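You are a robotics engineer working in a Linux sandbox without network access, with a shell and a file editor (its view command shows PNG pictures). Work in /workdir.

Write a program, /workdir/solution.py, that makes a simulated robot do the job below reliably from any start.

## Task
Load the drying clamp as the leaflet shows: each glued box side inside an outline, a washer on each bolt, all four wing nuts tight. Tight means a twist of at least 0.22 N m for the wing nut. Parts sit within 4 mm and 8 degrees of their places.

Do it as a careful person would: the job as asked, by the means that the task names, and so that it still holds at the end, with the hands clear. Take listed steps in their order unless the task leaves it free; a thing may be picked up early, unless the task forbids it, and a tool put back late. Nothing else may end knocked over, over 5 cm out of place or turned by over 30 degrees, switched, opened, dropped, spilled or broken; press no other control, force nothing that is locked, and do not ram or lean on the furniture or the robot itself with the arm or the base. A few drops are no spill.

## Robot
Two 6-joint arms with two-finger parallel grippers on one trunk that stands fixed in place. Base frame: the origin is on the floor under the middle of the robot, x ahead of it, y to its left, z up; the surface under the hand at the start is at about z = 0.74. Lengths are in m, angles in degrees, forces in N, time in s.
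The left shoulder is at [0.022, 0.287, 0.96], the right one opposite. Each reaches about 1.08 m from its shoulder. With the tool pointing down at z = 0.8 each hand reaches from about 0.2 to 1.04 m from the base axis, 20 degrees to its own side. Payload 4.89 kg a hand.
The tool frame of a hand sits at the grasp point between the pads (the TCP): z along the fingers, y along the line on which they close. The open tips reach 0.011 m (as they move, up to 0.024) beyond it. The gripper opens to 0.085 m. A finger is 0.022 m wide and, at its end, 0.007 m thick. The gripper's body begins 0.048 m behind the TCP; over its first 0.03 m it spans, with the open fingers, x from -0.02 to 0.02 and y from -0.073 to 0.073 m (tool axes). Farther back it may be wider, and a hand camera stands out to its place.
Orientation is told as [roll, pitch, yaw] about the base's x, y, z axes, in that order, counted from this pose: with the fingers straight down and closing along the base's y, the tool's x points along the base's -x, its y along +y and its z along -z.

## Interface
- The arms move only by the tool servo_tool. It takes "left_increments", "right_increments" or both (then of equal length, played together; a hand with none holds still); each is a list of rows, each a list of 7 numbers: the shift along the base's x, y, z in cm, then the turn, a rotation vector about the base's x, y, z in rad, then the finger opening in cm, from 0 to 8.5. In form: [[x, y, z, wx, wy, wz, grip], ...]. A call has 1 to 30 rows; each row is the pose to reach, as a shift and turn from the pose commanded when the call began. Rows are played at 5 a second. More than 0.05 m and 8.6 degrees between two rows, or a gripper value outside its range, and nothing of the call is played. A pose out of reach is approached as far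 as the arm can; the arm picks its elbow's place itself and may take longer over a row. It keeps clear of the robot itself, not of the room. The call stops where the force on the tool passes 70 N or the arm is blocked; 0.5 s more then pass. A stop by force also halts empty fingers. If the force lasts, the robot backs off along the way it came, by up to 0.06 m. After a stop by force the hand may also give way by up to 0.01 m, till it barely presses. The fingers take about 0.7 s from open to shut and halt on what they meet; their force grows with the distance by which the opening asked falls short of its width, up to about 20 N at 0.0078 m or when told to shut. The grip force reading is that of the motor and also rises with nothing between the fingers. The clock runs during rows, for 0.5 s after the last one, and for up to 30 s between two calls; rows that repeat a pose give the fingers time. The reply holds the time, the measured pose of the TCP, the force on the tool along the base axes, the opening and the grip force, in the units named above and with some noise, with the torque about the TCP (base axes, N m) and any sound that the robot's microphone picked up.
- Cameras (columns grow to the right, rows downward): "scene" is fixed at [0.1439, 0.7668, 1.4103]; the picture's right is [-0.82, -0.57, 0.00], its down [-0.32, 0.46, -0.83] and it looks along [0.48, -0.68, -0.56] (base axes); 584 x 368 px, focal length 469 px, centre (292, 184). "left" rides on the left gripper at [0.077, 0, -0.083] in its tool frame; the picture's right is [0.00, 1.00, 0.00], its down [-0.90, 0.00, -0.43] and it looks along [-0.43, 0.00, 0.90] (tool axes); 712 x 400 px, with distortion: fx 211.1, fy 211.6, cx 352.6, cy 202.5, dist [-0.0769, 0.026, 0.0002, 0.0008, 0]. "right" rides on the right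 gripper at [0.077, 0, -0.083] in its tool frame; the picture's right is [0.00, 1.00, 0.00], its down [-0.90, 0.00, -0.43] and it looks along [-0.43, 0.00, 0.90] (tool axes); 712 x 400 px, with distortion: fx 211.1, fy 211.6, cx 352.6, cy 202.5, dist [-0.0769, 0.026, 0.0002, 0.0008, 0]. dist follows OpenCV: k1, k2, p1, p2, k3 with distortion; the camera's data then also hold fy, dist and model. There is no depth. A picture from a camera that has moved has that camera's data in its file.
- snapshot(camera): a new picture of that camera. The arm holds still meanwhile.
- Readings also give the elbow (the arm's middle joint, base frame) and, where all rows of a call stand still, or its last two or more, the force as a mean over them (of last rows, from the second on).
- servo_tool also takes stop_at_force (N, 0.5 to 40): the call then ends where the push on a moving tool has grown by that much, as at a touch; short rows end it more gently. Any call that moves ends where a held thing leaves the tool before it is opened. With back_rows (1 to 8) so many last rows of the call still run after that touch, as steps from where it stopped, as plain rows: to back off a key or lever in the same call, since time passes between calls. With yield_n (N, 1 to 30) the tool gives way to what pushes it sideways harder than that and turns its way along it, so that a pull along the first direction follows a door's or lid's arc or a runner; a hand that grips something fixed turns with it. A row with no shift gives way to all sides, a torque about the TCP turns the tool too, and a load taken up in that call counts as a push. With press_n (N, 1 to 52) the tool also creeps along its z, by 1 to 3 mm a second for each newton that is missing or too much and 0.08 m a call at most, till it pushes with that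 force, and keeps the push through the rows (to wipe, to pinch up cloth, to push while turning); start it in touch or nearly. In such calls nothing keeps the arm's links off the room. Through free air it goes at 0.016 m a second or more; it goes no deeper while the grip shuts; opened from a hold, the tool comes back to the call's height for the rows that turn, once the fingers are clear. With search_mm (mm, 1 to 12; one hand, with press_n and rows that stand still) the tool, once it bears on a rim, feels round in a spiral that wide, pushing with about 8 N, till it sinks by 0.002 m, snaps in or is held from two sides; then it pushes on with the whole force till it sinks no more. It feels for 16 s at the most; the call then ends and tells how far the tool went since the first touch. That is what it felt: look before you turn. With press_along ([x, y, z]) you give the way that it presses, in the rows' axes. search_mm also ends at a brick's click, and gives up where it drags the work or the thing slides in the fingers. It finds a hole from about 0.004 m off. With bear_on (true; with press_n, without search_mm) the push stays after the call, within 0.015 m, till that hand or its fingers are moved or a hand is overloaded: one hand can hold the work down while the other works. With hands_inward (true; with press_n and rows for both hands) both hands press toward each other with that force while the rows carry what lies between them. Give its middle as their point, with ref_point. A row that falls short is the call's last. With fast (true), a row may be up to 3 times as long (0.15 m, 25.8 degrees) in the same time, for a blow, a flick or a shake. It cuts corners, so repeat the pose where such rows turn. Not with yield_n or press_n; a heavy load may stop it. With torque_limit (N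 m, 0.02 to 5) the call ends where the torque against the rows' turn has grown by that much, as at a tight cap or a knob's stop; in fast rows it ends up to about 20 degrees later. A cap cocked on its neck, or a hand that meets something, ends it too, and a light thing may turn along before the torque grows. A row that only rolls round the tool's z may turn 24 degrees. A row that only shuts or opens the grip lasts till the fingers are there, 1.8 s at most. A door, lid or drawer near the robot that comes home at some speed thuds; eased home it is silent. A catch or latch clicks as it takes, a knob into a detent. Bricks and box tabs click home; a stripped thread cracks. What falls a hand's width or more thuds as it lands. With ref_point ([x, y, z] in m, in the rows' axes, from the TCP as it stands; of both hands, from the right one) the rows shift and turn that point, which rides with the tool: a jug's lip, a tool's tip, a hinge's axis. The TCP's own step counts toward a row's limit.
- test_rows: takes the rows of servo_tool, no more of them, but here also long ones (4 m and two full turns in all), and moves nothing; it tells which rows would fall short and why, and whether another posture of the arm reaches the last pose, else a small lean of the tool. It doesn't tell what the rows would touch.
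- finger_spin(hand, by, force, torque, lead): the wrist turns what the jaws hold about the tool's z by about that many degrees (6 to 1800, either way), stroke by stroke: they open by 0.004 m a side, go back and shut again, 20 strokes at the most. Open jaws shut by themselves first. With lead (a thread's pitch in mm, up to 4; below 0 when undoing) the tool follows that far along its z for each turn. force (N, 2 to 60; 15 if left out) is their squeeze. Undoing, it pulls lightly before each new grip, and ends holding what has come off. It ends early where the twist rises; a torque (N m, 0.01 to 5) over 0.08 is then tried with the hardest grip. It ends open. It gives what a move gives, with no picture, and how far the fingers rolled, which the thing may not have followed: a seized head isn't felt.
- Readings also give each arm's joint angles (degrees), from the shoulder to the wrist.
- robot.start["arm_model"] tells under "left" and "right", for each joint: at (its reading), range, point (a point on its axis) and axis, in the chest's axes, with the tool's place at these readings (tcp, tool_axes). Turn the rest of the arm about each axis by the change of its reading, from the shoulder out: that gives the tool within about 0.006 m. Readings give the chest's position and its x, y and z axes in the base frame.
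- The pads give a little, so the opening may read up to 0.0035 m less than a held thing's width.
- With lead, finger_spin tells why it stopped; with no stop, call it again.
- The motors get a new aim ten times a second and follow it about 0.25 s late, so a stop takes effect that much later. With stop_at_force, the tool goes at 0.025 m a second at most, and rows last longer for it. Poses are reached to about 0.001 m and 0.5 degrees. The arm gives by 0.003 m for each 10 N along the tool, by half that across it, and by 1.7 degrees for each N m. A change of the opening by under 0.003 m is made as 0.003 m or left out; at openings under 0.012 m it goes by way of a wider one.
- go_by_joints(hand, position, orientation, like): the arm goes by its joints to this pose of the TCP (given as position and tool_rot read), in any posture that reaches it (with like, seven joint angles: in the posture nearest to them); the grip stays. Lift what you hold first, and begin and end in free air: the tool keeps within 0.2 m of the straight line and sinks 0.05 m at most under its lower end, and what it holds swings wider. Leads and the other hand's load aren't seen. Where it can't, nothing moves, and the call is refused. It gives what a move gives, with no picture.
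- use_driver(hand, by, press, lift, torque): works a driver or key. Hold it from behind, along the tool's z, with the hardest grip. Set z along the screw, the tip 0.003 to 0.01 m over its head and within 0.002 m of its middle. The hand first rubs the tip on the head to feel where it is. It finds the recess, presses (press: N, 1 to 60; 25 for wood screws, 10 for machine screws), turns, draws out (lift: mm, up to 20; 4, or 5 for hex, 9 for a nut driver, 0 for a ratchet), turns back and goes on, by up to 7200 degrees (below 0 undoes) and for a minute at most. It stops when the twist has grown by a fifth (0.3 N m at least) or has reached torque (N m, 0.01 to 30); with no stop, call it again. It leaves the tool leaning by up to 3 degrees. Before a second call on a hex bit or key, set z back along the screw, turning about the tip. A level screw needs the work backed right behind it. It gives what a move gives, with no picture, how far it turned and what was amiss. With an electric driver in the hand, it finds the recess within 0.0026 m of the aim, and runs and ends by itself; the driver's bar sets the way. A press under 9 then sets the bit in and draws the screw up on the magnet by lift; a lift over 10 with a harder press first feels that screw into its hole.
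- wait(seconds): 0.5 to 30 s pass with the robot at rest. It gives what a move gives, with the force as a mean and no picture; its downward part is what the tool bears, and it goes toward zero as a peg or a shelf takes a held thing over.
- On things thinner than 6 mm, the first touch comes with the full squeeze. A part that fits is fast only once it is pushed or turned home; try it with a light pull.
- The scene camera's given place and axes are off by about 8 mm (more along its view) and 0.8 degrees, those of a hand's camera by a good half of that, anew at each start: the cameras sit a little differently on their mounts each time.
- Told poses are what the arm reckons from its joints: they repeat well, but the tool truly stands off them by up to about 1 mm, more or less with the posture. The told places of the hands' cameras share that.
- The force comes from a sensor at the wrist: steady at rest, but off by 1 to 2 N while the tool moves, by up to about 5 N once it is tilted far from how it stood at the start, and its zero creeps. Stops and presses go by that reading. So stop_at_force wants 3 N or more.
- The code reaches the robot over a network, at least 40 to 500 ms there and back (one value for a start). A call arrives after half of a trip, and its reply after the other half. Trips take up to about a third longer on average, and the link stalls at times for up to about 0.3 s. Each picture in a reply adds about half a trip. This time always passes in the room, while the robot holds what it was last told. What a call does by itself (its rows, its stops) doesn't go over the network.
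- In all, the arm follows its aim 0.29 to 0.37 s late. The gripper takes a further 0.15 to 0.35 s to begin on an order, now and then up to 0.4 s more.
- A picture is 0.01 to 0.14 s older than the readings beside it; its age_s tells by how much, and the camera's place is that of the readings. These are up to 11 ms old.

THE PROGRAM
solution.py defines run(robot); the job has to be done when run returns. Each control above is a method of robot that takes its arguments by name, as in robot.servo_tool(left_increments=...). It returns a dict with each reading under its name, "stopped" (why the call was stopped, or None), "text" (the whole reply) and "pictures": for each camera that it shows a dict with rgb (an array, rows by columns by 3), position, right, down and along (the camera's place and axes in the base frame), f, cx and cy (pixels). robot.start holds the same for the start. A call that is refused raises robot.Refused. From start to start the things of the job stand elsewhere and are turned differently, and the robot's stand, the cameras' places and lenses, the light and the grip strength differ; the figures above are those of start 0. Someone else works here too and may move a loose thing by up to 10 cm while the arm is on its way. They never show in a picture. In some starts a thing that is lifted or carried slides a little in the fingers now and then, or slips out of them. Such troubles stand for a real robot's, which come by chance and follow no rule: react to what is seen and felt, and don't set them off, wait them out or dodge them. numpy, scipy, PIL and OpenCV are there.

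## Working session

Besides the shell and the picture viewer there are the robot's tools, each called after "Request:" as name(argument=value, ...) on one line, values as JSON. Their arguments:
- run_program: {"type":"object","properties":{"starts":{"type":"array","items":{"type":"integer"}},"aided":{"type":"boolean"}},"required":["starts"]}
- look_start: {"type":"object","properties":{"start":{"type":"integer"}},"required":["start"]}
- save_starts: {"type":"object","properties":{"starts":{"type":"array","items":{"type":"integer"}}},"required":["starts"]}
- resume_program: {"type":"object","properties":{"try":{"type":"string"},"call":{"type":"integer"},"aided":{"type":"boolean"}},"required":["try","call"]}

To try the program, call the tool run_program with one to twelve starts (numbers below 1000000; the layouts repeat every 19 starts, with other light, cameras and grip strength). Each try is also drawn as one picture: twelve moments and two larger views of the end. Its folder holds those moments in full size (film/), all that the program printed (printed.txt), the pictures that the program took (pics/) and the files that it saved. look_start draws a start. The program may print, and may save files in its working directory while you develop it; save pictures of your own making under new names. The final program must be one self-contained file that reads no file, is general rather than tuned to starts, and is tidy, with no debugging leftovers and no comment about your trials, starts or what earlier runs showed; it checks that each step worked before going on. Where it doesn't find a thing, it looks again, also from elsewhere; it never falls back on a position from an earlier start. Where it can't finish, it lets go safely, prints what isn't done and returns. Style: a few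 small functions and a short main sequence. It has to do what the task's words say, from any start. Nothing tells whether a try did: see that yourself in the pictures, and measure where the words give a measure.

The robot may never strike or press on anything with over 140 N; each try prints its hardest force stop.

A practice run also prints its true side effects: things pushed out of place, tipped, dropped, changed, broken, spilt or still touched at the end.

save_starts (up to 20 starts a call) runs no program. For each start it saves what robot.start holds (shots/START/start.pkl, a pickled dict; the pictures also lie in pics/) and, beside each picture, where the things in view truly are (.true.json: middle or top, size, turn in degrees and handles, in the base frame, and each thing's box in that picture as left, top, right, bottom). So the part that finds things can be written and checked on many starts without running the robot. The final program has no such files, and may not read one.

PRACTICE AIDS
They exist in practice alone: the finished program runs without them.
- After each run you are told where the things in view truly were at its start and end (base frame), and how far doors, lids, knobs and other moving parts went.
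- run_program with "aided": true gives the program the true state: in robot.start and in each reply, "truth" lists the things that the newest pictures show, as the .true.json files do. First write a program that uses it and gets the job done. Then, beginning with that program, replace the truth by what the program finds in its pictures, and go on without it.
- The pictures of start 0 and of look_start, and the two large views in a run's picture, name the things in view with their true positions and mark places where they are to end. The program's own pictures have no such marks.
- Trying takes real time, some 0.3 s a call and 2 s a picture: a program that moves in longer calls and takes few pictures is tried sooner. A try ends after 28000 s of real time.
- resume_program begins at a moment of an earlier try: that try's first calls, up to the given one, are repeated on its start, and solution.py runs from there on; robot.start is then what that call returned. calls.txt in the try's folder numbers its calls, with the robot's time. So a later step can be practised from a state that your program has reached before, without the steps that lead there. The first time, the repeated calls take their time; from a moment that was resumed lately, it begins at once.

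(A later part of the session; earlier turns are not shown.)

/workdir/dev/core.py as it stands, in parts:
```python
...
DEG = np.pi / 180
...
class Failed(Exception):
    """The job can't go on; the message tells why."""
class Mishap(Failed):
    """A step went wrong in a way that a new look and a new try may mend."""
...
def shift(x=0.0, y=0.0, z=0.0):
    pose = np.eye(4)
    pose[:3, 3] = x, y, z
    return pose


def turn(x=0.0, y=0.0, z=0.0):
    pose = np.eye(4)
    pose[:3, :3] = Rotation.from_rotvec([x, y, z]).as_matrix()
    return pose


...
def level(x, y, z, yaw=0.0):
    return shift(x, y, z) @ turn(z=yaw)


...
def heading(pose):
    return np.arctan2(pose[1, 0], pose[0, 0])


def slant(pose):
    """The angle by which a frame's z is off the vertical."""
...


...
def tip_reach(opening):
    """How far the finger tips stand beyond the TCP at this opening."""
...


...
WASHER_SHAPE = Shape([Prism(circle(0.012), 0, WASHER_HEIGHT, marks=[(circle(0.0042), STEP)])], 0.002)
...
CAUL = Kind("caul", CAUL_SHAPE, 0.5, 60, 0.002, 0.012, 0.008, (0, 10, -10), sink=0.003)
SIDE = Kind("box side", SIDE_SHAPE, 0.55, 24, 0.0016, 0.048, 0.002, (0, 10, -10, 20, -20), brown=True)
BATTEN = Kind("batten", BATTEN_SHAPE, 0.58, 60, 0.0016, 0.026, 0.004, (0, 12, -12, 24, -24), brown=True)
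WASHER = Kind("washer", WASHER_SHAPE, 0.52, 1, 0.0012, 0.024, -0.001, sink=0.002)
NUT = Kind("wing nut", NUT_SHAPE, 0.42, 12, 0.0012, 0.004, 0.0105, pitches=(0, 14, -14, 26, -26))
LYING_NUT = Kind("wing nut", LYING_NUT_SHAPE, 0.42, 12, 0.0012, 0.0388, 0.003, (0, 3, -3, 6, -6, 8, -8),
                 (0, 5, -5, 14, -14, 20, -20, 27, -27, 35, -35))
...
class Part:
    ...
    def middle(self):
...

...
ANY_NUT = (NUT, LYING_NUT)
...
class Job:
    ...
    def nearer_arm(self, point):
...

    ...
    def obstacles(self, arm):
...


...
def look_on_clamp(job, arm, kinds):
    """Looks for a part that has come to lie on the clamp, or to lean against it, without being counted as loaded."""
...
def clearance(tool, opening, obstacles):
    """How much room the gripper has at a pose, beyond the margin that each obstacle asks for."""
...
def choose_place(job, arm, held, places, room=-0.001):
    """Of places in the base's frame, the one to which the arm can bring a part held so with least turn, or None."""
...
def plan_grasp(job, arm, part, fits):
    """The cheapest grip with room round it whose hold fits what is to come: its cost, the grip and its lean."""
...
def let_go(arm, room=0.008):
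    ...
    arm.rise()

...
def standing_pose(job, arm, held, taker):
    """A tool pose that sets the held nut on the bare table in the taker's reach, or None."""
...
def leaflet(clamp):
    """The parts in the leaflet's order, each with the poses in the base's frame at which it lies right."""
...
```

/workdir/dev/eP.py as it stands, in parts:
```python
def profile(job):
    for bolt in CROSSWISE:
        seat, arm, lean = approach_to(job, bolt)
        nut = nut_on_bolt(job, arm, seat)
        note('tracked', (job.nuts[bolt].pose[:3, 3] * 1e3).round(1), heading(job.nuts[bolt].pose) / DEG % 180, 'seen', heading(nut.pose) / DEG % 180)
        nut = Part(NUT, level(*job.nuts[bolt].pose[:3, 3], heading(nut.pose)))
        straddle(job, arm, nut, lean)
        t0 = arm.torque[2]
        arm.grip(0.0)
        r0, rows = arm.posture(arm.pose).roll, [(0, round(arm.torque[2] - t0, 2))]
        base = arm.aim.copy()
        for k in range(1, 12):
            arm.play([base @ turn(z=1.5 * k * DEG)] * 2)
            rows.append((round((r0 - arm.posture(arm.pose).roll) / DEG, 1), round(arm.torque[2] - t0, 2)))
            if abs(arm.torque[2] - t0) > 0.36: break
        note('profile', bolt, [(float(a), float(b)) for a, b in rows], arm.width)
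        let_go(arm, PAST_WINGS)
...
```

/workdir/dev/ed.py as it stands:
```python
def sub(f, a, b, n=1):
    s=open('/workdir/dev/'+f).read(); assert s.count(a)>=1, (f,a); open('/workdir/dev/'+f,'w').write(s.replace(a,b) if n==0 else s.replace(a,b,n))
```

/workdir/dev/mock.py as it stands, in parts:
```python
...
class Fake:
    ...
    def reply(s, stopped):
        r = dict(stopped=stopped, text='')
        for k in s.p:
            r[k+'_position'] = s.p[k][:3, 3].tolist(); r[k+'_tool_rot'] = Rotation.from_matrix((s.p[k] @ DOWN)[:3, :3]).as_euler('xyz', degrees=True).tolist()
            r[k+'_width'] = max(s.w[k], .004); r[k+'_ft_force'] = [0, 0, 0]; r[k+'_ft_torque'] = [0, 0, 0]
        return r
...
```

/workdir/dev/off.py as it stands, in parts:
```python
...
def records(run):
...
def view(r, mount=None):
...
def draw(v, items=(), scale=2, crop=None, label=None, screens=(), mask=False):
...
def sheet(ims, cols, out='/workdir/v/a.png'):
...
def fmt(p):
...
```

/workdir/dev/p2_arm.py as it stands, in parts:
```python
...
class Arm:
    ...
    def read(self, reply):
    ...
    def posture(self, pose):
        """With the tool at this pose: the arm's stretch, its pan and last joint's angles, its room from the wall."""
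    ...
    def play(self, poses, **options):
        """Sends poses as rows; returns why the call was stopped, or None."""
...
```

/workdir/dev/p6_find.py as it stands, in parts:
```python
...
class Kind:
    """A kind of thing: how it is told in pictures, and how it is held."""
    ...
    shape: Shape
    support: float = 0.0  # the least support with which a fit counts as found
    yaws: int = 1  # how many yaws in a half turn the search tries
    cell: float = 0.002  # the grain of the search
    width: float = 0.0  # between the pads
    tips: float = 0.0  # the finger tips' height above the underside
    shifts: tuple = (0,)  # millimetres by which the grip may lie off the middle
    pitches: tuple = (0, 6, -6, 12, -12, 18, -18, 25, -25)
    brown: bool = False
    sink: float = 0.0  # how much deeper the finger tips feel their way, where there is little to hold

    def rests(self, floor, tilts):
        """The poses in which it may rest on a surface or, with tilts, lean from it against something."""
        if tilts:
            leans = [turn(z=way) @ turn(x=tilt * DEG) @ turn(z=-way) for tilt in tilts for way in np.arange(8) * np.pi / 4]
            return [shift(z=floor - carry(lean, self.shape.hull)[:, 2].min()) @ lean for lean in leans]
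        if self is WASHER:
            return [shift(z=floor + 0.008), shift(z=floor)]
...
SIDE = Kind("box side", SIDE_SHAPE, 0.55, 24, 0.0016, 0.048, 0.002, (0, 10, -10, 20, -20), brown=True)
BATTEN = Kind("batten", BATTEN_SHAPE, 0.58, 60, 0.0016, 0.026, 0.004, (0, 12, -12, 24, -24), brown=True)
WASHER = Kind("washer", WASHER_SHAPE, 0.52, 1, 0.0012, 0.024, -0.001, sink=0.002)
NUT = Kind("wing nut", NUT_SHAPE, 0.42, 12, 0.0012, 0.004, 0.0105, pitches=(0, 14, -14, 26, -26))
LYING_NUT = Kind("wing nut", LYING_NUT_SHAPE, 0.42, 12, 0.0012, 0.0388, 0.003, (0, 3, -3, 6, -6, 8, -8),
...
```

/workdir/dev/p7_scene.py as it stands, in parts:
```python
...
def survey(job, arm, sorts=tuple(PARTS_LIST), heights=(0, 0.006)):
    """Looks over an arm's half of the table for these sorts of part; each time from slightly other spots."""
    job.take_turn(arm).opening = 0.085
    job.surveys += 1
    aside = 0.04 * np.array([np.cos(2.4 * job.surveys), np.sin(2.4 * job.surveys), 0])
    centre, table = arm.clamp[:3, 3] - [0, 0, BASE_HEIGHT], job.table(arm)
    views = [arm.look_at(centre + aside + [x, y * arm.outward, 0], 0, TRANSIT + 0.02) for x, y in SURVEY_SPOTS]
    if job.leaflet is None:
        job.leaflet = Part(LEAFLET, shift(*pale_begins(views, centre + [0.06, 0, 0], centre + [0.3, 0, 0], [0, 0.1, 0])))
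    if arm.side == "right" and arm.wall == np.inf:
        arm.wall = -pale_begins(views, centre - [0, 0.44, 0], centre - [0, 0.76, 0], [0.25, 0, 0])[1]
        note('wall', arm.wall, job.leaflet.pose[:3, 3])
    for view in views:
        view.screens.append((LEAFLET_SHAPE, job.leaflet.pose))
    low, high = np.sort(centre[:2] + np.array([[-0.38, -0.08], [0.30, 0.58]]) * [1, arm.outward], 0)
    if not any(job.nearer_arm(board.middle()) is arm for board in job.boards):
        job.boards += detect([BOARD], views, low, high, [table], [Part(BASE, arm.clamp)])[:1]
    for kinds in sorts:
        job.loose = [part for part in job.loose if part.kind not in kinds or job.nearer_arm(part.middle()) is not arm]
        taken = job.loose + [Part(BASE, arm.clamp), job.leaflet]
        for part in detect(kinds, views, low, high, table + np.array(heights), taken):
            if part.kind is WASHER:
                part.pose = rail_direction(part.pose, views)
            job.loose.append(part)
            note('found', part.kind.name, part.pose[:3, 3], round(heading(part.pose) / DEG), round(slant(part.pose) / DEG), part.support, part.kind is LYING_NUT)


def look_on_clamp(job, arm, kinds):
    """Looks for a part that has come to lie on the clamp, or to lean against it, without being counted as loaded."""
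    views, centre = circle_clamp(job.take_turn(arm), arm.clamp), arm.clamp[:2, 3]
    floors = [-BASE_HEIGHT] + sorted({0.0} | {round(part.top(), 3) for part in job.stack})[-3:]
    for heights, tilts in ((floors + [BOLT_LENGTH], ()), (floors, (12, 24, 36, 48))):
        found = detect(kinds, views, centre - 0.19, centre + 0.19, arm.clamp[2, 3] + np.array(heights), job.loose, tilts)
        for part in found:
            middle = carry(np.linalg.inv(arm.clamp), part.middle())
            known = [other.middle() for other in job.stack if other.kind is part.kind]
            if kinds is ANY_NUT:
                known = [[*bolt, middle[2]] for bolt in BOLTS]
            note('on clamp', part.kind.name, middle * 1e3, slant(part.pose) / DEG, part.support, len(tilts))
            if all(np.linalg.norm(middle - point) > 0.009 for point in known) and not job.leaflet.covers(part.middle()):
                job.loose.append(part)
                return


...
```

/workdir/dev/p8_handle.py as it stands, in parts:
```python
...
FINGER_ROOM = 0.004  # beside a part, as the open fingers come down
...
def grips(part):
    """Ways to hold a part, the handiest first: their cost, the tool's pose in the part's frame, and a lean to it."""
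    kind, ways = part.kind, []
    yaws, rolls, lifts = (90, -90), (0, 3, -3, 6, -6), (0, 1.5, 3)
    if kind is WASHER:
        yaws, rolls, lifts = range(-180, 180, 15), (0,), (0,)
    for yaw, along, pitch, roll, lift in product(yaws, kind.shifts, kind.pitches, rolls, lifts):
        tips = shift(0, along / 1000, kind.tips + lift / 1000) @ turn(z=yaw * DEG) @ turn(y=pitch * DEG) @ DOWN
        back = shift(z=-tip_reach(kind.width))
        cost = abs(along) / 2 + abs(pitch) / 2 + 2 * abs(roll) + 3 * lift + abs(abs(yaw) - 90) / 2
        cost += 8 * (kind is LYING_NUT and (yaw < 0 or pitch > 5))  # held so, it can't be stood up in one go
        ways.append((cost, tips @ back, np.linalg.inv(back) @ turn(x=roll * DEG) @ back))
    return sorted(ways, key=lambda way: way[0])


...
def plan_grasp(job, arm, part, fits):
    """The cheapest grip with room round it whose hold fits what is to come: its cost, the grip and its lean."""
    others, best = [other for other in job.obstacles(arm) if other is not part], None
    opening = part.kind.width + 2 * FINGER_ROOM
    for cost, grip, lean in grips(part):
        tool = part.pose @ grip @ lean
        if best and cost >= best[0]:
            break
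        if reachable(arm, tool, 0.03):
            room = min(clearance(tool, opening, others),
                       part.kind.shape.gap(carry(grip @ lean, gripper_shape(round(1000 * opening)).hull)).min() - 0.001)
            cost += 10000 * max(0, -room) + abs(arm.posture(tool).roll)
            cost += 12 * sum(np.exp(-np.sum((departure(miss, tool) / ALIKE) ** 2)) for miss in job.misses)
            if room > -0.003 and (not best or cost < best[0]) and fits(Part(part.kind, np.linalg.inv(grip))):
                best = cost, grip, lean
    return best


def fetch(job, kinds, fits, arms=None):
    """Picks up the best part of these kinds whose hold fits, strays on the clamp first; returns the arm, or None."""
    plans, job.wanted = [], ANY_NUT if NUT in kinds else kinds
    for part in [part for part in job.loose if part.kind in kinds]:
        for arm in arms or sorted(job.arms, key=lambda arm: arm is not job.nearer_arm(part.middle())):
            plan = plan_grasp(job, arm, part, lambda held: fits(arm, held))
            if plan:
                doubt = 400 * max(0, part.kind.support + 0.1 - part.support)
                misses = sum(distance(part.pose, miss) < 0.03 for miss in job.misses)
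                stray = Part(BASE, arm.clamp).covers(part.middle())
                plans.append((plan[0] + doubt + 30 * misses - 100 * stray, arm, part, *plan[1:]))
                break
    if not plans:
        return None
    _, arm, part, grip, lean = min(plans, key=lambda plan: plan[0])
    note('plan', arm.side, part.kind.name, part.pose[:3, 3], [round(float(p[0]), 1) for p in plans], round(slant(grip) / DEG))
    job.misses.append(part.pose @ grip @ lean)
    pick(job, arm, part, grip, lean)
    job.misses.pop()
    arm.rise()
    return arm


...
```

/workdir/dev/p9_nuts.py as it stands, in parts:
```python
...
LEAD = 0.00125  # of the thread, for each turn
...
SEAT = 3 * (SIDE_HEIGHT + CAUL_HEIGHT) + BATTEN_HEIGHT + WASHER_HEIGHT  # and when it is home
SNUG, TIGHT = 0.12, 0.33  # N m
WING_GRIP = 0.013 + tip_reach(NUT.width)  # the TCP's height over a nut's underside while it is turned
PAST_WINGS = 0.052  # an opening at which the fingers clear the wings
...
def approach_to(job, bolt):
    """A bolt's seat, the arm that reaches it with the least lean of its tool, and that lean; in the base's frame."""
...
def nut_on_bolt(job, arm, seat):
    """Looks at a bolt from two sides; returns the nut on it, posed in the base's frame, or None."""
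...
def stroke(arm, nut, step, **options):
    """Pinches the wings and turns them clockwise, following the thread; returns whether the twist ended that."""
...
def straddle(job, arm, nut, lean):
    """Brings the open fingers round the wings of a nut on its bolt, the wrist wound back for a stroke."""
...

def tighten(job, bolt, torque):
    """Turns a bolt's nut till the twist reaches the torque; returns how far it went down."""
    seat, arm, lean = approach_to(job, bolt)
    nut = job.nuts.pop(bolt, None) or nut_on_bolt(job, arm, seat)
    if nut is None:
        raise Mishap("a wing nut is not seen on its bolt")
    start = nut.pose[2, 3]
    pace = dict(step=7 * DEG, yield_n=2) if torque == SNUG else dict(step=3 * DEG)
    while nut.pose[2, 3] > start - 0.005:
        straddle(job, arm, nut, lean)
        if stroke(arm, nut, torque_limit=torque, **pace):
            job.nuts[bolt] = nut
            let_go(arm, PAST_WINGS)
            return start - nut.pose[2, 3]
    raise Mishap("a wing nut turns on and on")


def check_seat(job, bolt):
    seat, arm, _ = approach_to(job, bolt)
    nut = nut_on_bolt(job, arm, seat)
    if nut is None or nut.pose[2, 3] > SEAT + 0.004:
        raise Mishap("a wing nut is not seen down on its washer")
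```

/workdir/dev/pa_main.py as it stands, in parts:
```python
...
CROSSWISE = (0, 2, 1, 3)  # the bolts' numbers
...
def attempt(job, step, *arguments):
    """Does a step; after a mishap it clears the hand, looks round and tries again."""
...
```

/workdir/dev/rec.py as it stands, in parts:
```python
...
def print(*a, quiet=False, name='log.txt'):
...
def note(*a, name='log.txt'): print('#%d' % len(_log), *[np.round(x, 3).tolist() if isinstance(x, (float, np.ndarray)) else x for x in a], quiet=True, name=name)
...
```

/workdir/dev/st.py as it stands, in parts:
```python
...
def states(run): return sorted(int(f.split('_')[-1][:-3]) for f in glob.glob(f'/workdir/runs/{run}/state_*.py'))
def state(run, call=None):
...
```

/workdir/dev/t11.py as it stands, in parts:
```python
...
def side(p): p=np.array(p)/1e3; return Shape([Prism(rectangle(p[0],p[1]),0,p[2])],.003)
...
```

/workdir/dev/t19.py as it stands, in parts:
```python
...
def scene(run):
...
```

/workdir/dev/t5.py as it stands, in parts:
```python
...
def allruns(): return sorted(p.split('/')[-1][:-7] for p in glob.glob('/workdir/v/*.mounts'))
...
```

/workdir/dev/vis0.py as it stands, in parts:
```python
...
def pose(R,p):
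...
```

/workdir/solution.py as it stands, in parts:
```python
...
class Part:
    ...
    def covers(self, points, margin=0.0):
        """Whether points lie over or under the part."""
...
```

```bash
cd /workdir/dev; cat > /tmp/ed1.py <<'EOF'
from ed import sub
sub('p9_nuts.py', '''SNUG, TIGHT = 0.12, 0.33  # N m
''', '''SNUG, FIRM, TIGHT = 0.12, 0.30, 0.35  # N m
''')
old = open('p9_nuts.py').read()
a, b = old.index('def tighten('), old.index('def check_seat(')
new = '''def bears_twist(arm, nut, idle):
    """Turns the pinched nut on in small steps, reading the twist at rest; returns whether it has become tight."""
    for _ in range(15):
        roll = arm.posture(arm.pose).roll
        arm.play([arm.aim @ turn(z=2 * DEG)] * 3)
        nut.pose = nut.pose @ turn(z=arm.posture(arm.pose).roll - roll)
        note('twist', arm.torque[2] - idle, idle, arm.width * 1e3, arm.force)
        if arm.torque[2] - idle > TIGHT:
            return True
    return False


def tighten(job, bolt, fully):
    """Turns a bolt's nut till it is snug, or fully tight."""
    seat, arm, lean = approach_to(job, bolt)
    nut = job.nuts.pop(bolt, None) or nut_on_bolt(job, arm, seat)
    if nut is None:
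        raise Mishap("a wing nut is not seen on its bolt")
    for _ in range(16):
        straddle(job, arm, nut, lean)
        if fully:
            arm.play([arm.aim] * 3)
            idle = arm.torque[2]
            done = stroke(arm, nut, 3 * DEG, torque_limit=FIRM) and bears_twist(arm, nut, idle)
        else:
            done = stroke(arm, nut, 7 * DEG, torque_limit=SNUG, yield_n=2)
        if done:
            job.nuts[bolt] = nut
            return let_go(arm, PAST_WINGS)
    raise Mishap("a wing nut turns on and on")


'''
open('p9_nuts.py', 'w').write(old[:a] + new + old[b:])
sub('pa_main.py', '''    for bolt in CROSSWISE:
        attempt(job, tighten, bolt, SNUG)
    for _ in range(5):
        if max([attempt(job, tighten, bolt, TIGHT) for bolt in CROSSWISE]) < LEAD / 15:
            break
    else:
        raise Failed("the wing nuts don't stay tight")
''', '''    for fully, bolt in product((False, True), CROSSWISE):
        attempt(job, tighten, bolt, fully)
''')
EOF
PYTHONPATH=. python3 /tmp/ed1.py; sed -i 's/for k in range(1, 12):/for k in range(1, 4):/' eP.py; ./build.sh rec.py eP.py; sed -n 1,200p t22.py; echo ------; sed -n 1,200p t23.py; echo -----; cat t28.py
```

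```text
from t19 import *
core.note=lambda *a:None
for run in allruns()[int(sys.argv[1])::2]:
    job=scene(run); steps,seats=leaflet(); line=''; t=time.time()
    for kind,places in steps:
        plans=[]
        for part in job.loose:
            if part.kind is kind and part.support>kind.support+(.02 if kind is WASHER else 0)+(.04 if '30' in run else 0):
                arm=job.nearer_arm(part.middle())
                p=plan_grasp(job,arm,part,lambda held: choose_place(job,arm,held,places) is not None)
                if p: plans.append((p[0],part,p[1],p[2]))
        if plans:
            c,part,g,l=min(plans,key=lambda p:p[0]); job.loose.remove(part)
            line+=' %s%.0f'%(kind.name[-4],c)
        else: line+=' !!%s%s'%(kind.name,[(p.pose[:2,3].round(3).tolist(),round(heading(p.pose)/DEG)) for p in job.loose if p.kind is kind])
        job.stack.append(Part(kind,places[0]))
    line+=' | '
    for seat in seats:
        arm,leant=approach_to(job,seat); line+=' %s%.1f'%(arm.side[0],slant(leant)/DEG)
    for part in job.loose:
        if part.kind in (NUT,LYING_NUT):
            arm=job.nearer_arm(part.middle())
            p=plan_grasp(job,arm,part,lambda held: standing_pose(job,arm,held,job.arms[1]) is not None)
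            line+=' %s(%.2f,%s)'%('L' if part.kind is LYING_NUT else 'U',part.support,'%.0f'%p[0] if p else 'none')
    print(run[9:],line,'%.0fs'%(time.time()-t),flush=True)
------
from t19 import *
core.note=lambda *a:None
for run in allruns()[int(sys.argv[1])::2]:
    job=scene(run); job.loose=[p for p in job.loose if p.kind in (NUT,LYING_NUT) and job.nearer_arm(p.middle()) is job.arms[0]][:4]
    steps,seats=leaflet(); job.stack=[Part(k,p[0]) for k,p in steps]+[Part(NUT,s) for s in seats][:int(sys.argv[2])]
    arm=job.arms[0]; line=''
    for part in job.loose:
        t=time.time()
        p=plan_grasp(job,arm,part,lambda held: standing_pose(job,arm,held,job.arms[1]) is not None)
        line+=' %s(%s) '%('L' if part.kind is LYING_NUT else 'U','%.0f'%p[0] if p else 'none')
        if p and p[0]<12: continue
        others=[o for o in job.obstacles(arm) if o is not part]
        if p:
            tool=part.pose@p[1]@p[2]; c=[round(1e3*clearance(tool,part.kind.width+.01,[o]),1) for o in others]; k=int(np.argmin(c))
            line+='[%s %.1f rel %.0f roll %.0f world %.0f stand %.0f %.0fs]'%(others[k].kind.name if c[k]<round(1e3*clearance(tool,part.kind.width+.01,[]),1) else 'table',c[k],slant(p[1])/DEG,slant(p[2])/DEG,slant(tool)/DEG,slant(standing_pose(job,arm,Part(part.kind,np.linalg.inv(p[1])),job.arms[1]))/DEG,time.time()-t)
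        else: line+=str((np.linalg.inv(arm.clamp)@part.pose)[:2,3].round(3))
    print(run[9:],line)
-----
from st import *
run='019_start48'; job = state(run); R = records(run); arm = job.arms[0]
part = [p for p in job.loose if p.kind in ANY_NUT][0]
for n in (129, 147, 165):
    pass
ns = [i+1 for i, r in enumerate(R) if r['tag'].startswith('pick') and i > 126]; print(ns)
for n in ns[:4]:
    t = shift(z=-.03) @ R[n-1]['tool']; print(n, fmt(t @ DOWN), R[n-1]['width'])
    g = Shape(gripper_shape(47).prisms, .002)
    for dz in (0, .01, .02):
        out = []
        for o in job.obstacles(arm):
            if o is part: continue
            to = np.linalg.inv(o.pose) @ shift(z=dz) @ t
            gaps = o.kind.shape.gap(carry(to, g.points)); k = gaps.argmin()
            if gaps[k] < .012: out.append((o.kind.name, round(gaps[k]*1e3, 1), (g.points[k]*1e3).round().tolist()))
        print('  ', dz, out)
```

```bash
cd /workdir/dev; cat t19.py; ls ../v/*.scene | wc -l; for r in ../runs/019_start*; do echo $r $(ls $r | grep state_ | wc -l); done; df -h /workdir | tail -1
```

```text
# offline survey of the datasets -> v/RUN.scene
from t8 import *
import core
core.note=lambda *a:None
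class FakeRobot:
    start={f'{s}_{k}':v for s in ('left','right') for k,v in dict(tool_rot=[0,0,0],position=[.4,.42 if s=='left' else -.42,1],width=.085,ft_force=[0]*3,ft_torque=[0]*3).items()}
KINDS=dict(LEAFLET=LEAFLET, BASE=BASE, BOARD=BOARD, CAUL=CAUL, SIDE=SIDE, BATTEN=BATTEN, WASHER=WASHER, NUT=NUT, LYING_NUT=LYING_NUT)
def enc(p): return [k for k, v in KINDS.items() if v is p.kind][0], p.pose, p.support
def scene(run):
    d=pickle.load(open(f'../v/{run}.scene','rb')); job=Job(FakeRobot())
    for a,c in zip(job.arms,d['clamps']): a.clamp=c
    job.arms[1].wall=d['wall']
    job.boards,job.loose=[[Part(KINDS[n],p,s) for n,p,s in d[k]] for k in ('fixed','loose')]
    job.leaflet=job.boards.pop(0)
    return job
if __name__=='__main__':
  for run in allruns()[int(sys.argv[1])::2]:
    job=Job(FakeRobot()); job.take_turn=lambda a:a; V={}
    for arm in job.arms:
        vs,b,recs=load(run,arm.side,('over','survey'))
        for v in vs: v.camera=shift(z=.0011)@v.camera; v.tool=shift(z=.0011)@v.tool
        arm.clamp=shift(z=.0011)@b; V[arm.side]=vs
    if job.arms[0].clamp[:3,0]@job.arms[1].clamp[:3,0]<0: job.arms[1].clamp=job.arms[1].clamp@turn(z=np.pi)
    for arm in job.arms:
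        it=iter(V[arm.side][-5:]+V[arm.side][:5]); arm.look_at=lambda *a:next(it)
        survey(job,arm)
    print(run,len(vs),'wall %.3f'%job.arms[1].wall,[round(b.pose[1,3]+job.arms[1].wall,3).item() for b in job.boards],[(k,[round(p.support,2).item() for p in job.loose if p.kind is KINDS[k]]) for k in list(KINDS)[3:]],flush=True)
    pickle.dump(dict(clamps=[a.clamp for a in job.arms],wall=job.arms[1].wall,fixed=[enc(p) for p in [job.leaflet]+job.boards],loose=[enc(p) for p in job.loose]),open(f'../v/{run}.scene','wb'))
19
../runs/019_start37 21
../runs/019_start38 21
../runs/019_start39 0
../runs/019_start40 3
../runs/019_start41 0
../runs/019_start42 21
../runs/019_start43 14
../runs/019_start44 0
../runs/019_start45 0
../runs/019_start46 21
../runs/019_start47 0
../runs/019_start48 19
/dev/vda        252G  4.0G   78G   5% /
```

```bash
cd /workdir/dev; cat > t32.py <<'EOF'
# planner feasibility over all layouts (offline scenes)
from t19 import *
core.note=lambda *a:None
for run in allruns()[int(sys.argv[1])::2]:
    job=scene(run); line=''; t=time.time()
    for kind,places in leaflet(job.arms[0].clamp):
        plans=[]
        for part in job.loose:
            if part.kind is kind and part.support>kind.support+(.02 if kind is WASHER else 0)+(.04 if '30' in run else 0):
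                for arm in sorted(job.arms, key=lambda arm: arm is not job.nearer_arm(part.middle())):
                    p=plan_grasp(job,arm,part,lambda held: choose_place(job,arm,held,places) is not None)
                    if p: plans.append((p[0],part,p[1],p[2])); break
        if plans:
            c,part,g,l=min(plans,key=lambda p:p[0]); job.loose.remove(part)
            line+=' %s%.0f'%(kind.name[-4],c)
        else: line+=' !!%s%s'%(kind.name,[(p.pose[:2,3].round(3).tolist(),round(heading(p.pose)/DEG)) for p in job.loose if p.kind is kind])
        job.stack.append(Part(kind,places[0]))
    line+=' | '
    job.loose=[p for p in job.loose if p.kind in ANY_NUT and job.nearer_arm(p.middle()) is job.arms[0]][:4]
    for bolt in CROSSWISE:
        seat,taker,lean=approach_to(job,bolt); line+=' %s%.1f'%(taker.side[0],slant(lean)/DEG)
        plans=[]
        for part in job.loose:
            for arm in job.arms:
                p=plan_grasp(job,arm,part,lambda held: standing_pose(job,arm,held,taker) is not None)
                if p: plans.append((p[0],part,arm)); break
        if plans:
            c,part,arm=min(plans,key=lambda p:p[0]); job.loose.remove(part); line+=':%s%s%.0f'%('L' if part.kind is LYING_NUT else 'U',arm.side[0],c)
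        else: line+=':NONE(%d)'%len(job.loose)
        job.nuts[bolt]=Part(NUT,seat@level(0,0,.001,1.0))
    print(run[9:],line,'%.0fs'%(time.time()-t),flush=True)
EOF
export OMP_NUM_THREADS=1 OPENBLAS_NUM_THREADS=1; (timeout 570 python3 t32.py 0 > /tmp/o0 2>&1 &  timeout 570 python3 t32.py 1 > /tmp/o1 2>&1; wait); cat /tmp/o0 /tmp/o1
```

```text
18  s0 s0 c0 s0 s1 c3 s1 s1 c4 t3 t3 s6 s0 s0 s6 |  r0.0:Ll1 l0.0:Ll3 l2.5:Ul5 l0.0:Ul5 3s
20  s0 s0 c0 s0 s0 c0 s0 s19 c2 t0 t0 s0 s0 s0 s0 |  l0.0:Ll0 l0.0:Ll1 l0.0:Ul5 l0.0:Ll30 31s
22  s0 s0 c0 s0 s1 c1 s2 s7 c1 t0 t6 s0 s0 s0 s0 |  l0.0:Ll2 l0.0:Ll9 r0.0:Ll13 l0.0:Ll15 12s
24  s0 s0 c0 s1 s1 c1 s3 s8 c1 t0 t0 s0 s0 s0 s0 |  l0.0:Ll0 l0.0:Ll0 l0.0:Ul5 l0.0:Ll9 7s
26  s0 s1 c0 s2 s3 c1 s5 s7 c1 t0 t12 s0 s0 s0 s0 |  l0.0:Ll1 l0.0:Ul5 l0.0:Ll19 l0.0:Ll19 19s
28  s0 s0 c0 s0 s0 c0 s0 s0 c1 t1 t1 s0 s0 s11 s14 |  l0.0:Ll0 l0.0:Ul5 l0.0:Ll8 l0.0:Ll18 10s
30  s0 s0 c0 s1 s7 c0 s7 s38 c0 t0 t0 s0 s0 s0 s0 |  l0.0:Ll2 l0.0:Ll2 l0.0:Ll2 l0.0:Ul5 18s
32  s0 s0 c0 s1 s1 c0 s1 s1 c1 t0 t0 s0 s0 s0 s0 |  l0.0:Ll2 l0.0:Ul5 l0.0:Ul5 l0.0:Ll20 12s
34  s0 s0 c0 s0 s0 c1 s1 s1 c1 t0 t0 s0 s0 s0 s0 |  l0.0:Ll0 l0.0:Ll2 l0.0:Ul5 l0.0:Ul5 3s
36  s0 s0 c0 s0 s0 c0 s1 s1 c1 t0 t3 s0 s0 s0 s0 |  l0.0:Ll2 l0.0:Ul5 l0.0:Ul5 l0.0:Ll21 15s
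19  s0 s0 c0 s0 s1 c0 s1 s4 c1 t0 t0 s0 s0 s0 s0 |  l0.0:Ll2 l0.0:Ll3 l0.0:Ll8 l0.0:Ul14 5s
21  s0 s0 c0 s0 s1 c0 s1 s7 c0 t0 t0 s0 s0 s0 s0 |  l0.0:Ll1 l0.0:Ul5 l0.0:Ll8 l0.0:Ll25 23s
23  s0 s0 c0 s0 s0 c0 s1 s1 c1 t0 t0 s0 s0 s0 s0 |  l0.0:Ul5 l0.0:Ll5 l0.0:Ll8 l0.0:Ll23 20s
25  s0 s0 c0 s0 s0 c0 s1 s7 c1 t0 t0 s0 s0 s0 s0 |  l0.0:Ll1 l0.0:Ll1 l0.0:Ll1 r0.0:Ul5 3s
27  s0 s0 c0 s0 s1 c1 s1 s1 c1 t0 t56 s6 s0 s0 s0 |  r0.5:Ll2 l0.0:Ll2 l0.0:Ll3 l0.0:Ll5 18s
29  s0 s0 c0 s1 s1 c0 s2 s18 c0 t0 t0 s0 s0 s0 s0 |  l0.0:Ll0 l0.0:Ll2 l0.0:Ll2 l0.0:Ll24 22s
31  s0 s0 c0 s1 s1 c0 s1 s6 c1 t0 t0 s6 s0 s0 s0 |  r0.0:Ll2 l0.0:Ll2 l0.0:Ll3 l0.0:Ll30 32s
33  s0 s0 c0 s0 s0 c0 s1 s1 c2 t0 t0 s0 s0 s0 s0 |  l0.0:Ll0 l0.0:Ll0 l0.0:Ul5 l0.0:Ll13 6s
35  s0 s0 c0 s0 s0 c1 s2 s7 c1 t0 t0 s0 s0 s0 s0 |  l0.0:Ll2 l0.0:Ul5 l0.0:Ll10 l0.0:Ll12 15s
```

```bash
cd /workdir/dev; cat > t33.py <<'EOF'
from t19 import *
core.note=lambda *a:None
def describe(job,arm,part,p):
    others=[o for o in job.obstacles(arm) if o is not part]
    tool=part.pose@p[1]@p[2]; w=part.kind.width+.008; c=[round(1e3*clearance(tool,w,[o]),1) for o in others]; k=int(np.argmin(c))
    tips=(p[1]@shift(z=tip_reach(part.kind.width)))[:3,3]*1e3
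    return '%s %s cost %.0f [%s %.1f, table %.1f; along %.0f tips %.1f pitch %.0f roll %.0f world %.0f] at %s slant %.0f'%(arm.side,part.kind.name,p[0],others[k].kind.name,c[k],1e3*clearance(tool,w,[]),tips[1],tips[2],slant(p[1])/DEG,slant(p[2])/DEG,slant(tool)/DEG,(np.linalg.inv(arm.clamp)@part.pose)[:3,3].round(3),slant(part.pose)/DEG)
for run in allruns()[int(sys.argv[1])::2]:
    job=scene(run); line=''; t=time.time()
    for kind,places in leaflet(job.arms[0].clamp):
        plans=[]
        for part in job.loose:
            if part.kind is kind and part.support>kind.support+(.02 if kind is WASHER else 0)+(.04 if '30' in run else 0):
                for arm in sorted(job.arms, key=lambda arm: arm is not job.nearer_arm(part.middle())):
                    p=plan_grasp(job,arm,part,lambda held: choose_place(job,arm,held,places) is not None)
                    if p: plans.append((p[0],part,p,arm)); break
        c,part,p,arm=min(plans,key=lambda p:p[0])
        if c>11: print(run[9:],describe(job,arm,part,p))
        job.loose.remove(part)
        job.stack.append(Part(kind,places[0]))
    job.loose=[p for p in job.loose if p.kind in ANY_NUT and job.nearer_arm(p.middle()) is job.arms[0]][:4]
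    for bolt in CROSSWISE:
        seat,taker,lean=approach_to(job,bolt)
        plans=[]
        for part in job.loose:
            for arm in job.arms:
                p=plan_grasp(job,arm,part,lambda held: standing_pose(job,arm,held,taker) is not None)
                if p: plans.append((p[0],part,p,arm)); break
        c,part,p,arm=min(plans,key=lambda p:p[0])
        if c>11: print(run[9:],describe(job,arm,part,p), 'nuts on', len(job.nuts))
        job.loose.remove(part)
        job.nuts[bolt]=Part(NUT,seat@level(0,0,.001,1.0))
EOF
export OMP_NUM_THREADS=1 OPENBLAS_NUM_THREADS=1; (timeout 570 python3 t33.py 0 > /tmp/o0 2>&1 &  timeout 570 python3 t33.py 1 > /tmp/o1 2>&1; wait); cat /tmp/o0 /tmp/o1
```

```text
20 right box side cost 19 [leaflet 0.9, table 0.9; along 0 tips 2.0 pitch 12 roll 6 world 11] at [-0.332  0.362 -0.013] slant 4
20 left wing nut cost 30 [board 0.1, table 6.0; along 8 tips 4.5 pitch 27 roll 0 world 1] at [ 0.149  0.074 -0.016] slant 27 nuts on 3
22 left wing nut cost 13 [board -0.1, table 5.9; along 0 tips 6.0 pitch 5 roll 0 world 1] at [ 0.065 -0.138 -0.014] slant 4 nuts on 2
22 left wing nut cost 15 [board 0.7, table 5.0; along 0 tips 6.0 pitch 0 roll 3 world 2] at [ 0.136 -0.146 -0.014] slant 1 nuts on 3
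26 left batten cost 12 [caul -0.3, table 1.8; along 0 tips 4.0 pitch 6 roll 3 world 15] at [-0.076 -0.146 -0.009] slant 17
26 left wing nut cost 19 [leaflet 0.6, table 0.6; along 0 tips 3.0 pitch 20 roll 0 world 7] at [ 0.102 -0.118 -0.015] slant 27 nuts on 2
26 left wing nut cost 19 [board -1.6, table 2.1; along 0 tips 3.0 pitch 5 roll 0 world 7] at [ 0.142 -0.187 -0.014] slant 3 nuts on 3
28 right washer cost 14 [board 3.2, table 9.6; along 0 tips -1.0 pitch 12 roll 0 world 12] at [ 0.087 -0.391 -0.   ] slant 2
28 left wing nut cost 18 [leaflet 0.8, table 0.8; along 3 tips 3.0 pitch 14 roll 0 world 11] at [-0.061  0.156 -0.015] slant 25 nuts on 3
30 right box side cost 38 [box side -2.2, table 5.6; along -20 tips 2.0 pitch 12 roll 0 world 13] at [ 0.23   0.219 -0.008] slant 1
32 left wing nut cost 20 [board -0.1, table 6.2; along 8 tips 6.0 pitch 0 roll 3 world 16] at [ 0.023 -0.244 -0.012] slant 17 nuts on 3
36 left wing nut cost 21 [leaflet -0.2, table -0.2; along 0 tips 3.0 pitch 20 roll 0 world 7] at [ 0.091 -0.115 -0.016] slant 27 nuts on 3
19 left wing nut cost 14 [caul 1.4, table 6.8; along 0 tips 10.5 pitch 14 roll 0 world 13] at [ 0.033 -0.114 -0.014] slant 2 nuts on 3
21 left wing nut cost 25 [board -0.1, table 1.9; along 8 tips 6.0 pitch 5 roll 3 world 21] at [-0.112 -0.172 -0.016] slant 25 nuts on 3
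23 left wing nut cost 23 [leaflet -0.2, table -0.2; along 8 tips 6.0 pitch 0 roll 3 world 31] at [-0.15  -0.165 -0.015] slant 32 nuts on 3
27 left batten cost 56 [caul -2.9, table 5.1; along 12 tips 7.0 pitch 0 roll 6 world 5] at [-0.124  0.004 -0.014] slant 1
29 right box side cost 18 [board 3.0, table 4.9; along -10 tips 2.0 pitch 12 roll 3 world 8] at [ 0.407 -0.046 -0.009] slant 8
29 left wing nut cost 24 [wing nut 0.5, table 2.3; along 3 tips 3.0 pitch 27 roll 0 world 1] at [-0.126 -0.047 -0.016] slant 27 nuts on 3
31 left wing nut cost 30 [board 0.0, table 0.4; along 8 tips 6.0 pitch 5 roll 6 world 19] at [-0.105 -0.134 -0.015] slant 23 nuts on 3
33 left wing nut cost 13 [leaflet 0.5, table 0.5; along 8 tips 3.0 pitch 0 roll 0 world 26] at [-0.163  0.049 -0.016] slant 26 nuts on 3
35 left wing nut cost 12 [board -0.4, table 4.5; along 0 tips 4.5 pitch 0 roll 0 world 2] at [-0.099  0.127 -0.013] slant 2 nuts on 3
```

```bash
cd /workdir/dev; cat > /tmp/ed2.py <<'EOF'
from ed import sub
sub('p6_find.py', '''    brown: bool = False
''', '''    rolls: tuple = (0, 3, -3, 6, -6)
    brown: bool = False
''')
sub('p6_find.py', '''(0, 12, -12, 24, -24), brown=True)
WASHER = Kind("washer", WASHER_SHAPE, 0.52, 1, 0.0012, 0.024, -0.001, sink=0.002)''', '''(0, 12, -12, 24, -24),
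              rolls=(0, 3, -3, 6, -6, 10, -10, 14, -14), brown=True)
WASHER = Kind("washer", WASHER_SHAPE, 0.52, 1, 0.0012, 0.024, -0.001, rolls=(0,), sink=0.002)''')
sub('p8_handle.py', '''    yaws, rolls, lifts = (90, -90), (0, 3, -3, 6, -6), (0, 1.5, 3)
    if kind is WASHER:
        yaws, rolls, lifts = range(-180, 180, 15), (0,), (0,)
    for yaw, along, pitch, roll, lift in product(yaws, kind.shifts, kind.pitches, rolls, lifts):''', '''    yaws, lifts = (range(-180, 180, 15), (0,)) if kind is WASHER else ((90, -90), (0, 1.5, 3))
    for yaw, along, pitch, roll, lift in product(yaws, kind.shifts, kind.pitches, kind.rolls, lifts):''')
EOF
PYTHONPATH=. python3 /tmp/ed2.py; ./build.sh rec.py eP.py; grep -n "" ../runs/019_start40/log.txt | sed -n '30,75p' | cut -c1-170; cat > t34.py <<'EOF'
from st import *
run='019_start40'; R=records(run); print(states(run))
for i in range(30, min(60, len(R))): print(i+1, R[i]['side'], R[i]['tag'], end=' | ')
EOF
python3 t34.py
```

```text
30:#23 put box side -0.3 [-0.5, -0.2, 1.7]
31:#24 lies box side 0.785 1.0 [1.0, 0.4, 1.0, -0.7, 0.2, 0.2]
32:--- saved at call 81 stack 1 0
33:#24 plan right box side [0.684, -0.403, 0.744] [29.1, 1.5, 0.9, 1.0, 6.4] 0
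34:#25 confirm box side 0.881 0.881 1.0 [0.5, -0.0, 0.4, -6.5, -0.8, 0.3] 0.745
35:#26 confirm box side 0.754 0.752 1.0 [-0.2, -0.1, 0.0, 5.6, 0.4, -0.3] 0.745
36:#26 picked box side short -0.266 width 48.1 [-0.3, 0.0, 0.6]
37:#27 hold box side [0.75, 0.7, 0.62, 0.75] 0.833 [-0.5, 0.2, 0.4, 0.8, -0.1, 0.2] 48.1
38:#27 clamp 0.608 0.736 [-0.2, -0.1] -0.2
39:#27 put box side 0.304 [-0.7, 0.5, 1.7]
40:#28 lies box side 0.85 1.0 [-0.9, 0.2, 1.3, -0.4, -0.3, 0.1]
41:--- saved at call 107 stack 2 0
42:#28 plan left caul [0.645, 0.374, 0.745] [0.1, 0.1, 0.1] 0
43:#29 confirm caul 0.913 0.913 1.0 [0.3, -0.1, -0.3, 0.3, -0.0, -0.0] 0.745
44:#30 confirm caul 0.872 0.829 0.871 [0.0, -0.2, -0.2, 0.4, 0.1, 0.0] 0.745
45:#30 picked caul short 0.092 width 12.1 [0.4, -0.2, 0.7]
46:   [call 122 stopped: stopped in row 11 (left hand): the held thing left the tool; the commanded pose is now the measured one]
47:Mishap: the left arm was stopped: stopped in row 11 (left hand): the held thing left the tool; the commanded pose is now the measured one.
48:#35 found caul [0.828, 0.409, 0.744] 93 0 0.832 False
49:#39 clamp 0.136 0.988 [0.2, -3.0] -0.1
50:#46 relocated 0.199 [-146.4, -182.1, 0.3, -0.1, 0.0, -2.4]
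51:Mishap: the clamp was not seen clearly.
52:#51 found caul [0.828, 0.409, 0.745] 93 0 0.824 False
53:#55 clamp 0.137 0.984 [0.3, -2.8] -0.1
54:#60 relocated 0.273 [-230.1, -42.4, 0.2, -0.1, 0.0, -2.5]
55:Mishap: the clamp was not seen clearly.
56:#65 found caul [0.828, 0.409, 0.745] 93 0 0.837 False
57:#69 clamp 0.137 0.986 [0.0, -2.6] 0.0
58:#74 relocated 0.271 [-230.1, -42.5, 0.2, -0.1, 0.0, -2.6]
59:Mishap: the clamp was not seen clearly.
60:#79 found caul [0.828, 0.409, 0.745] 93 0 0.837 False
61:#83 clamp 0.13 0.984 [0.2, -2.8] -0.1
62:#88 relocated 0.275 [-230.1, -42.4, 0.2, -0.1, 0.0, -2.6]
63:Mishap: the clamp was not seen clearly.
64:#93 found caul [0.828, 0.409, 0.745] 93 0 0.828 False
65:#97 clamp 0.134 0.986 [0.2, -2.6] -0.0
66:#102 relocated 0.275 [-230.0, -42.5, 0.2, -0.1, 0.0, -2.6]
67:Mishap: the clamp was not seen clearly.
68:#107 found caul [0.828, 0.409, 0.745] 93 0 0.82 False
69:#111 clamp 0.137 0.988 [-0.1, -2.9] -0.1
70:#116 relocated 0.144 [51.9, -15.5, -0.0, -0.1, 0.0, -0.6]
71:Mishap: the clamp was not seen clearly.
72:#121 found caul [0.828, 0.409, 0.744] 93 0 0.816 False
73:#125 clamp 0.132 0.986 [0.5, -2.5] -0.0
74:#130 relocated 0.268 [-230.1, -42.5, 0.2, -0.1, 0.0, -2.6]
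75:Mishap: the clamp was not seen clearly.
[55, 81, 107]
31 left look_at<survey | 32 left look_at<survey | 33 left look_at<survey | 34 left look_at<survey | 35 left look_at<survey | 36 left look_at<circle_clamp | 37 left look_at<circle_clamp | 38 left look_at<circle_clamp | 39 left look_at<circle_clamp | 40 left look_at<find_clamp | 41 left look_at<find_clamp | 42 left look_at<find_clamp | 43 left look_at<circle_clamp | 44 left look_at<circle_clamp | 45 left look_at<circle_clamp | 46 left look_at<circle_clamp | 47 left look_at<survey | 48 left look_at<survey | 49 left look_at<survey | 50 left look_at<survey | 51 left look_at<survey | 52 left look_at<circle_clamp | 53 left look_at<circle_clamp | 54 left look_at<circle_clamp | 55 left look_at<circle_clamp | 56 left look_at<find_clamp | 57 left look_at<circle_clamp | 58 left look_at<circle_clamp | 59 left look_at<circle_clamp | 60 left look_at<circle_clamp | 
```

```bash
cd /workdir/dev; cat > t34.py <<'EOF'
from st import *
core.note=lambda *a: print(*[np.round(x,2) if isinstance(x,(float,np.ndarray)) else x for x in a])
run='019_start40'; R=records(run); job=state(run); arm=job.arms[0]
vs=[view(r) for r in R[35:39]]
job.loose=[p for p in job.loose if p.kind is not CAUL]
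job.take_turn=lambda a:a; core.circle_clamp=lambda *a: vs
t=time.time(); look_on_clamp(job,arm,(CAUL,)); print(time.time()-t)
part=job.loose[-1]; print(part.kind.name, fmt(np.linalg.inv(arm.clamp)@part.pose))
places=leaflet(arm.clamp)[2][1]
for a in job.arms:
    p=plan_grasp(job,a,part,lambda held: choose_place(job,a,held,places) is not None); print(p and p[0])
sheet([draw(v,[(part.kind.shape,part.pose)],1) for v in vs],2)
# nothing-there cases: the same for kinds that are not on the clamp
for kinds in ((SIDE,),(BATTEN,),(WASHER,),ANY_NUT):
    n=len(job.loose); t=time.time(); look_on_clamp(job,arm,kinds); print(kinds[0].name, len(job.loose)-n, time.time()-t)
EOF
python3 t34.py
```

```text
on clamp caul [22.49  4.76 88.46] 0.25 0.85 0
5.873823642730713
caul 0.0225 0.0048 0.0832 r0.2 p-0.0 y-0.60
None
None
on clamp box side [ -93.73 -149.04   36.95] 25.43 0.56 4
box side 0 12.485340595245361
batten 0 26.256634950637817
on clamp washer [ -56.07 -152.86   21.3 ] 45.41 0.59 4
washer 0 10.733854532241821
on clamp wing nut [ -70.16 -180.41    3.37] 24.22 0.48 0
on clamp wing nut [  45.72 -145.97   16.12] 13.69 0.42 0
on clamp wing nut [ -69.65 -160.87   22.48] 31.67 0.48 4
on clamp wing nut [-111.52 -126.52   21.09] 34.63 0.46 4
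wing nut 1 41.849891662597656
```

View /workdir/v/a.png

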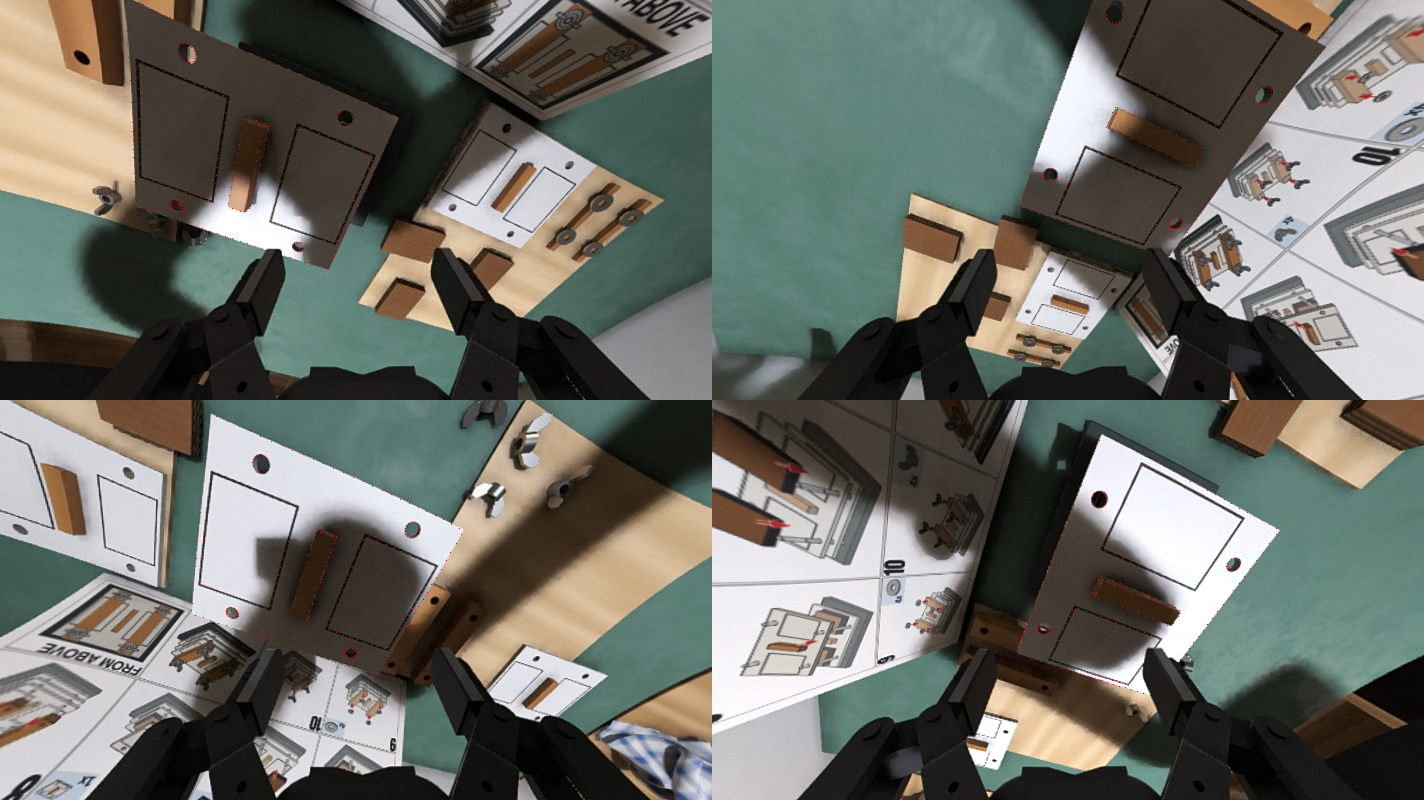

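```bash
cd /workdir/dev; cat > /tmp/ed3.py <<'EOF'
from ed import sub
sub('p8_handle.py', '''    others, best = [other for other in job.obstacles(arm) if other is not part], None
    opening = part.kind.width + 2 * FINGER_ROOM
''', '''    others, opening, best = job.obstacles(arm), part.kind.width + 2 * FINGER_ROOM, None
''')
sub('p8_handle.py', '''    for part in [part for part in job.loose if part.kind in kinds]:
        for arm in arms''', '''    for part in [part for part in job.loose if part.kind in kinds]:
        job.loose.remove(part)  # it is not in its own way
        for arm in arms''')
sub('p8_handle.py', '''                break
    if not plans:''', '''                break
        job.loose.append(part)
    if not plans:''')
sub('p7_scene.py', '''            if all(np.linalg.norm(middle - point) > 0.009 for point in known) and not job.leaflet.covers(part.middle()):
''', '''            clear = part.support > part.kind.support + 0.1 * bool(tilts) and not job.leaflet.covers(part.middle())
            if clear and all(np.linalg.norm(middle - point) > 0.009 for point in known):
''')
EOF
PYTHONPATH=. python3 /tmp/ed3.py; ./build.sh rec.py eP.py; sed -i 's/^for a in job.arms:/job.loose.remove(part)\nfor a in job.arms:/; /^# nothing-there/,$d' t34.py; python3 t34.py; python3 lint.py ../solution.py | head; mkdir -p /tmp/mock; sed -i "s/r\[k+'_ft_torque'\] = \[0, 0, 0\]/r[k+'_ft_torque'] = [0, 0, np.random.rand()*.5]/" mock.py; python3 mock.py; tail -5 /tmp/mock/log.txt
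```

```text
on clamp caul [22.49  4.76 88.46] 0.25 0.85 0
5.996006727218628
caul 0.0225 0.0048 0.0832 r0.2 p-0.0 y-0.60
0.36983335212904433
0.38140358630779087
unused local face_a in edge_samples
unused local face_b in edge_samples
unused local look in edge_samples
unused local rounded in edge_samples
unused local spacing in __init__
unused local points in gap
unused local eye in hides
unused local points in hides
unused local margin in hides
unused local sideways in gripper_shape
19 dict_keys([])
#0 profile 2 [(0.0, -0.24), (1.5, -0.06), (3.0, -0.28), (4.5, -0.02)] 0.004
#0 tracked [-48.0, 51.0, 73.5] 45.248 seen 57.296
#0 profile 1 [(0.0, 0.19), (1.5, 0.25), (3.0, 0.32), (4.5, 0.44)] 0.004
#0 tracked [48.0, -51.0, 73.9] 167.06 seen 57.296
#0 profile 3 [(0.0, 0.07), (1.5, -0.15), (3.0, 0.02), (4.5, 0.27)] 0.004
```

```bash
cd /workdir; rm -rf dev_bak3; cp -r dev dev_bak3
```

```text
(no output)
```

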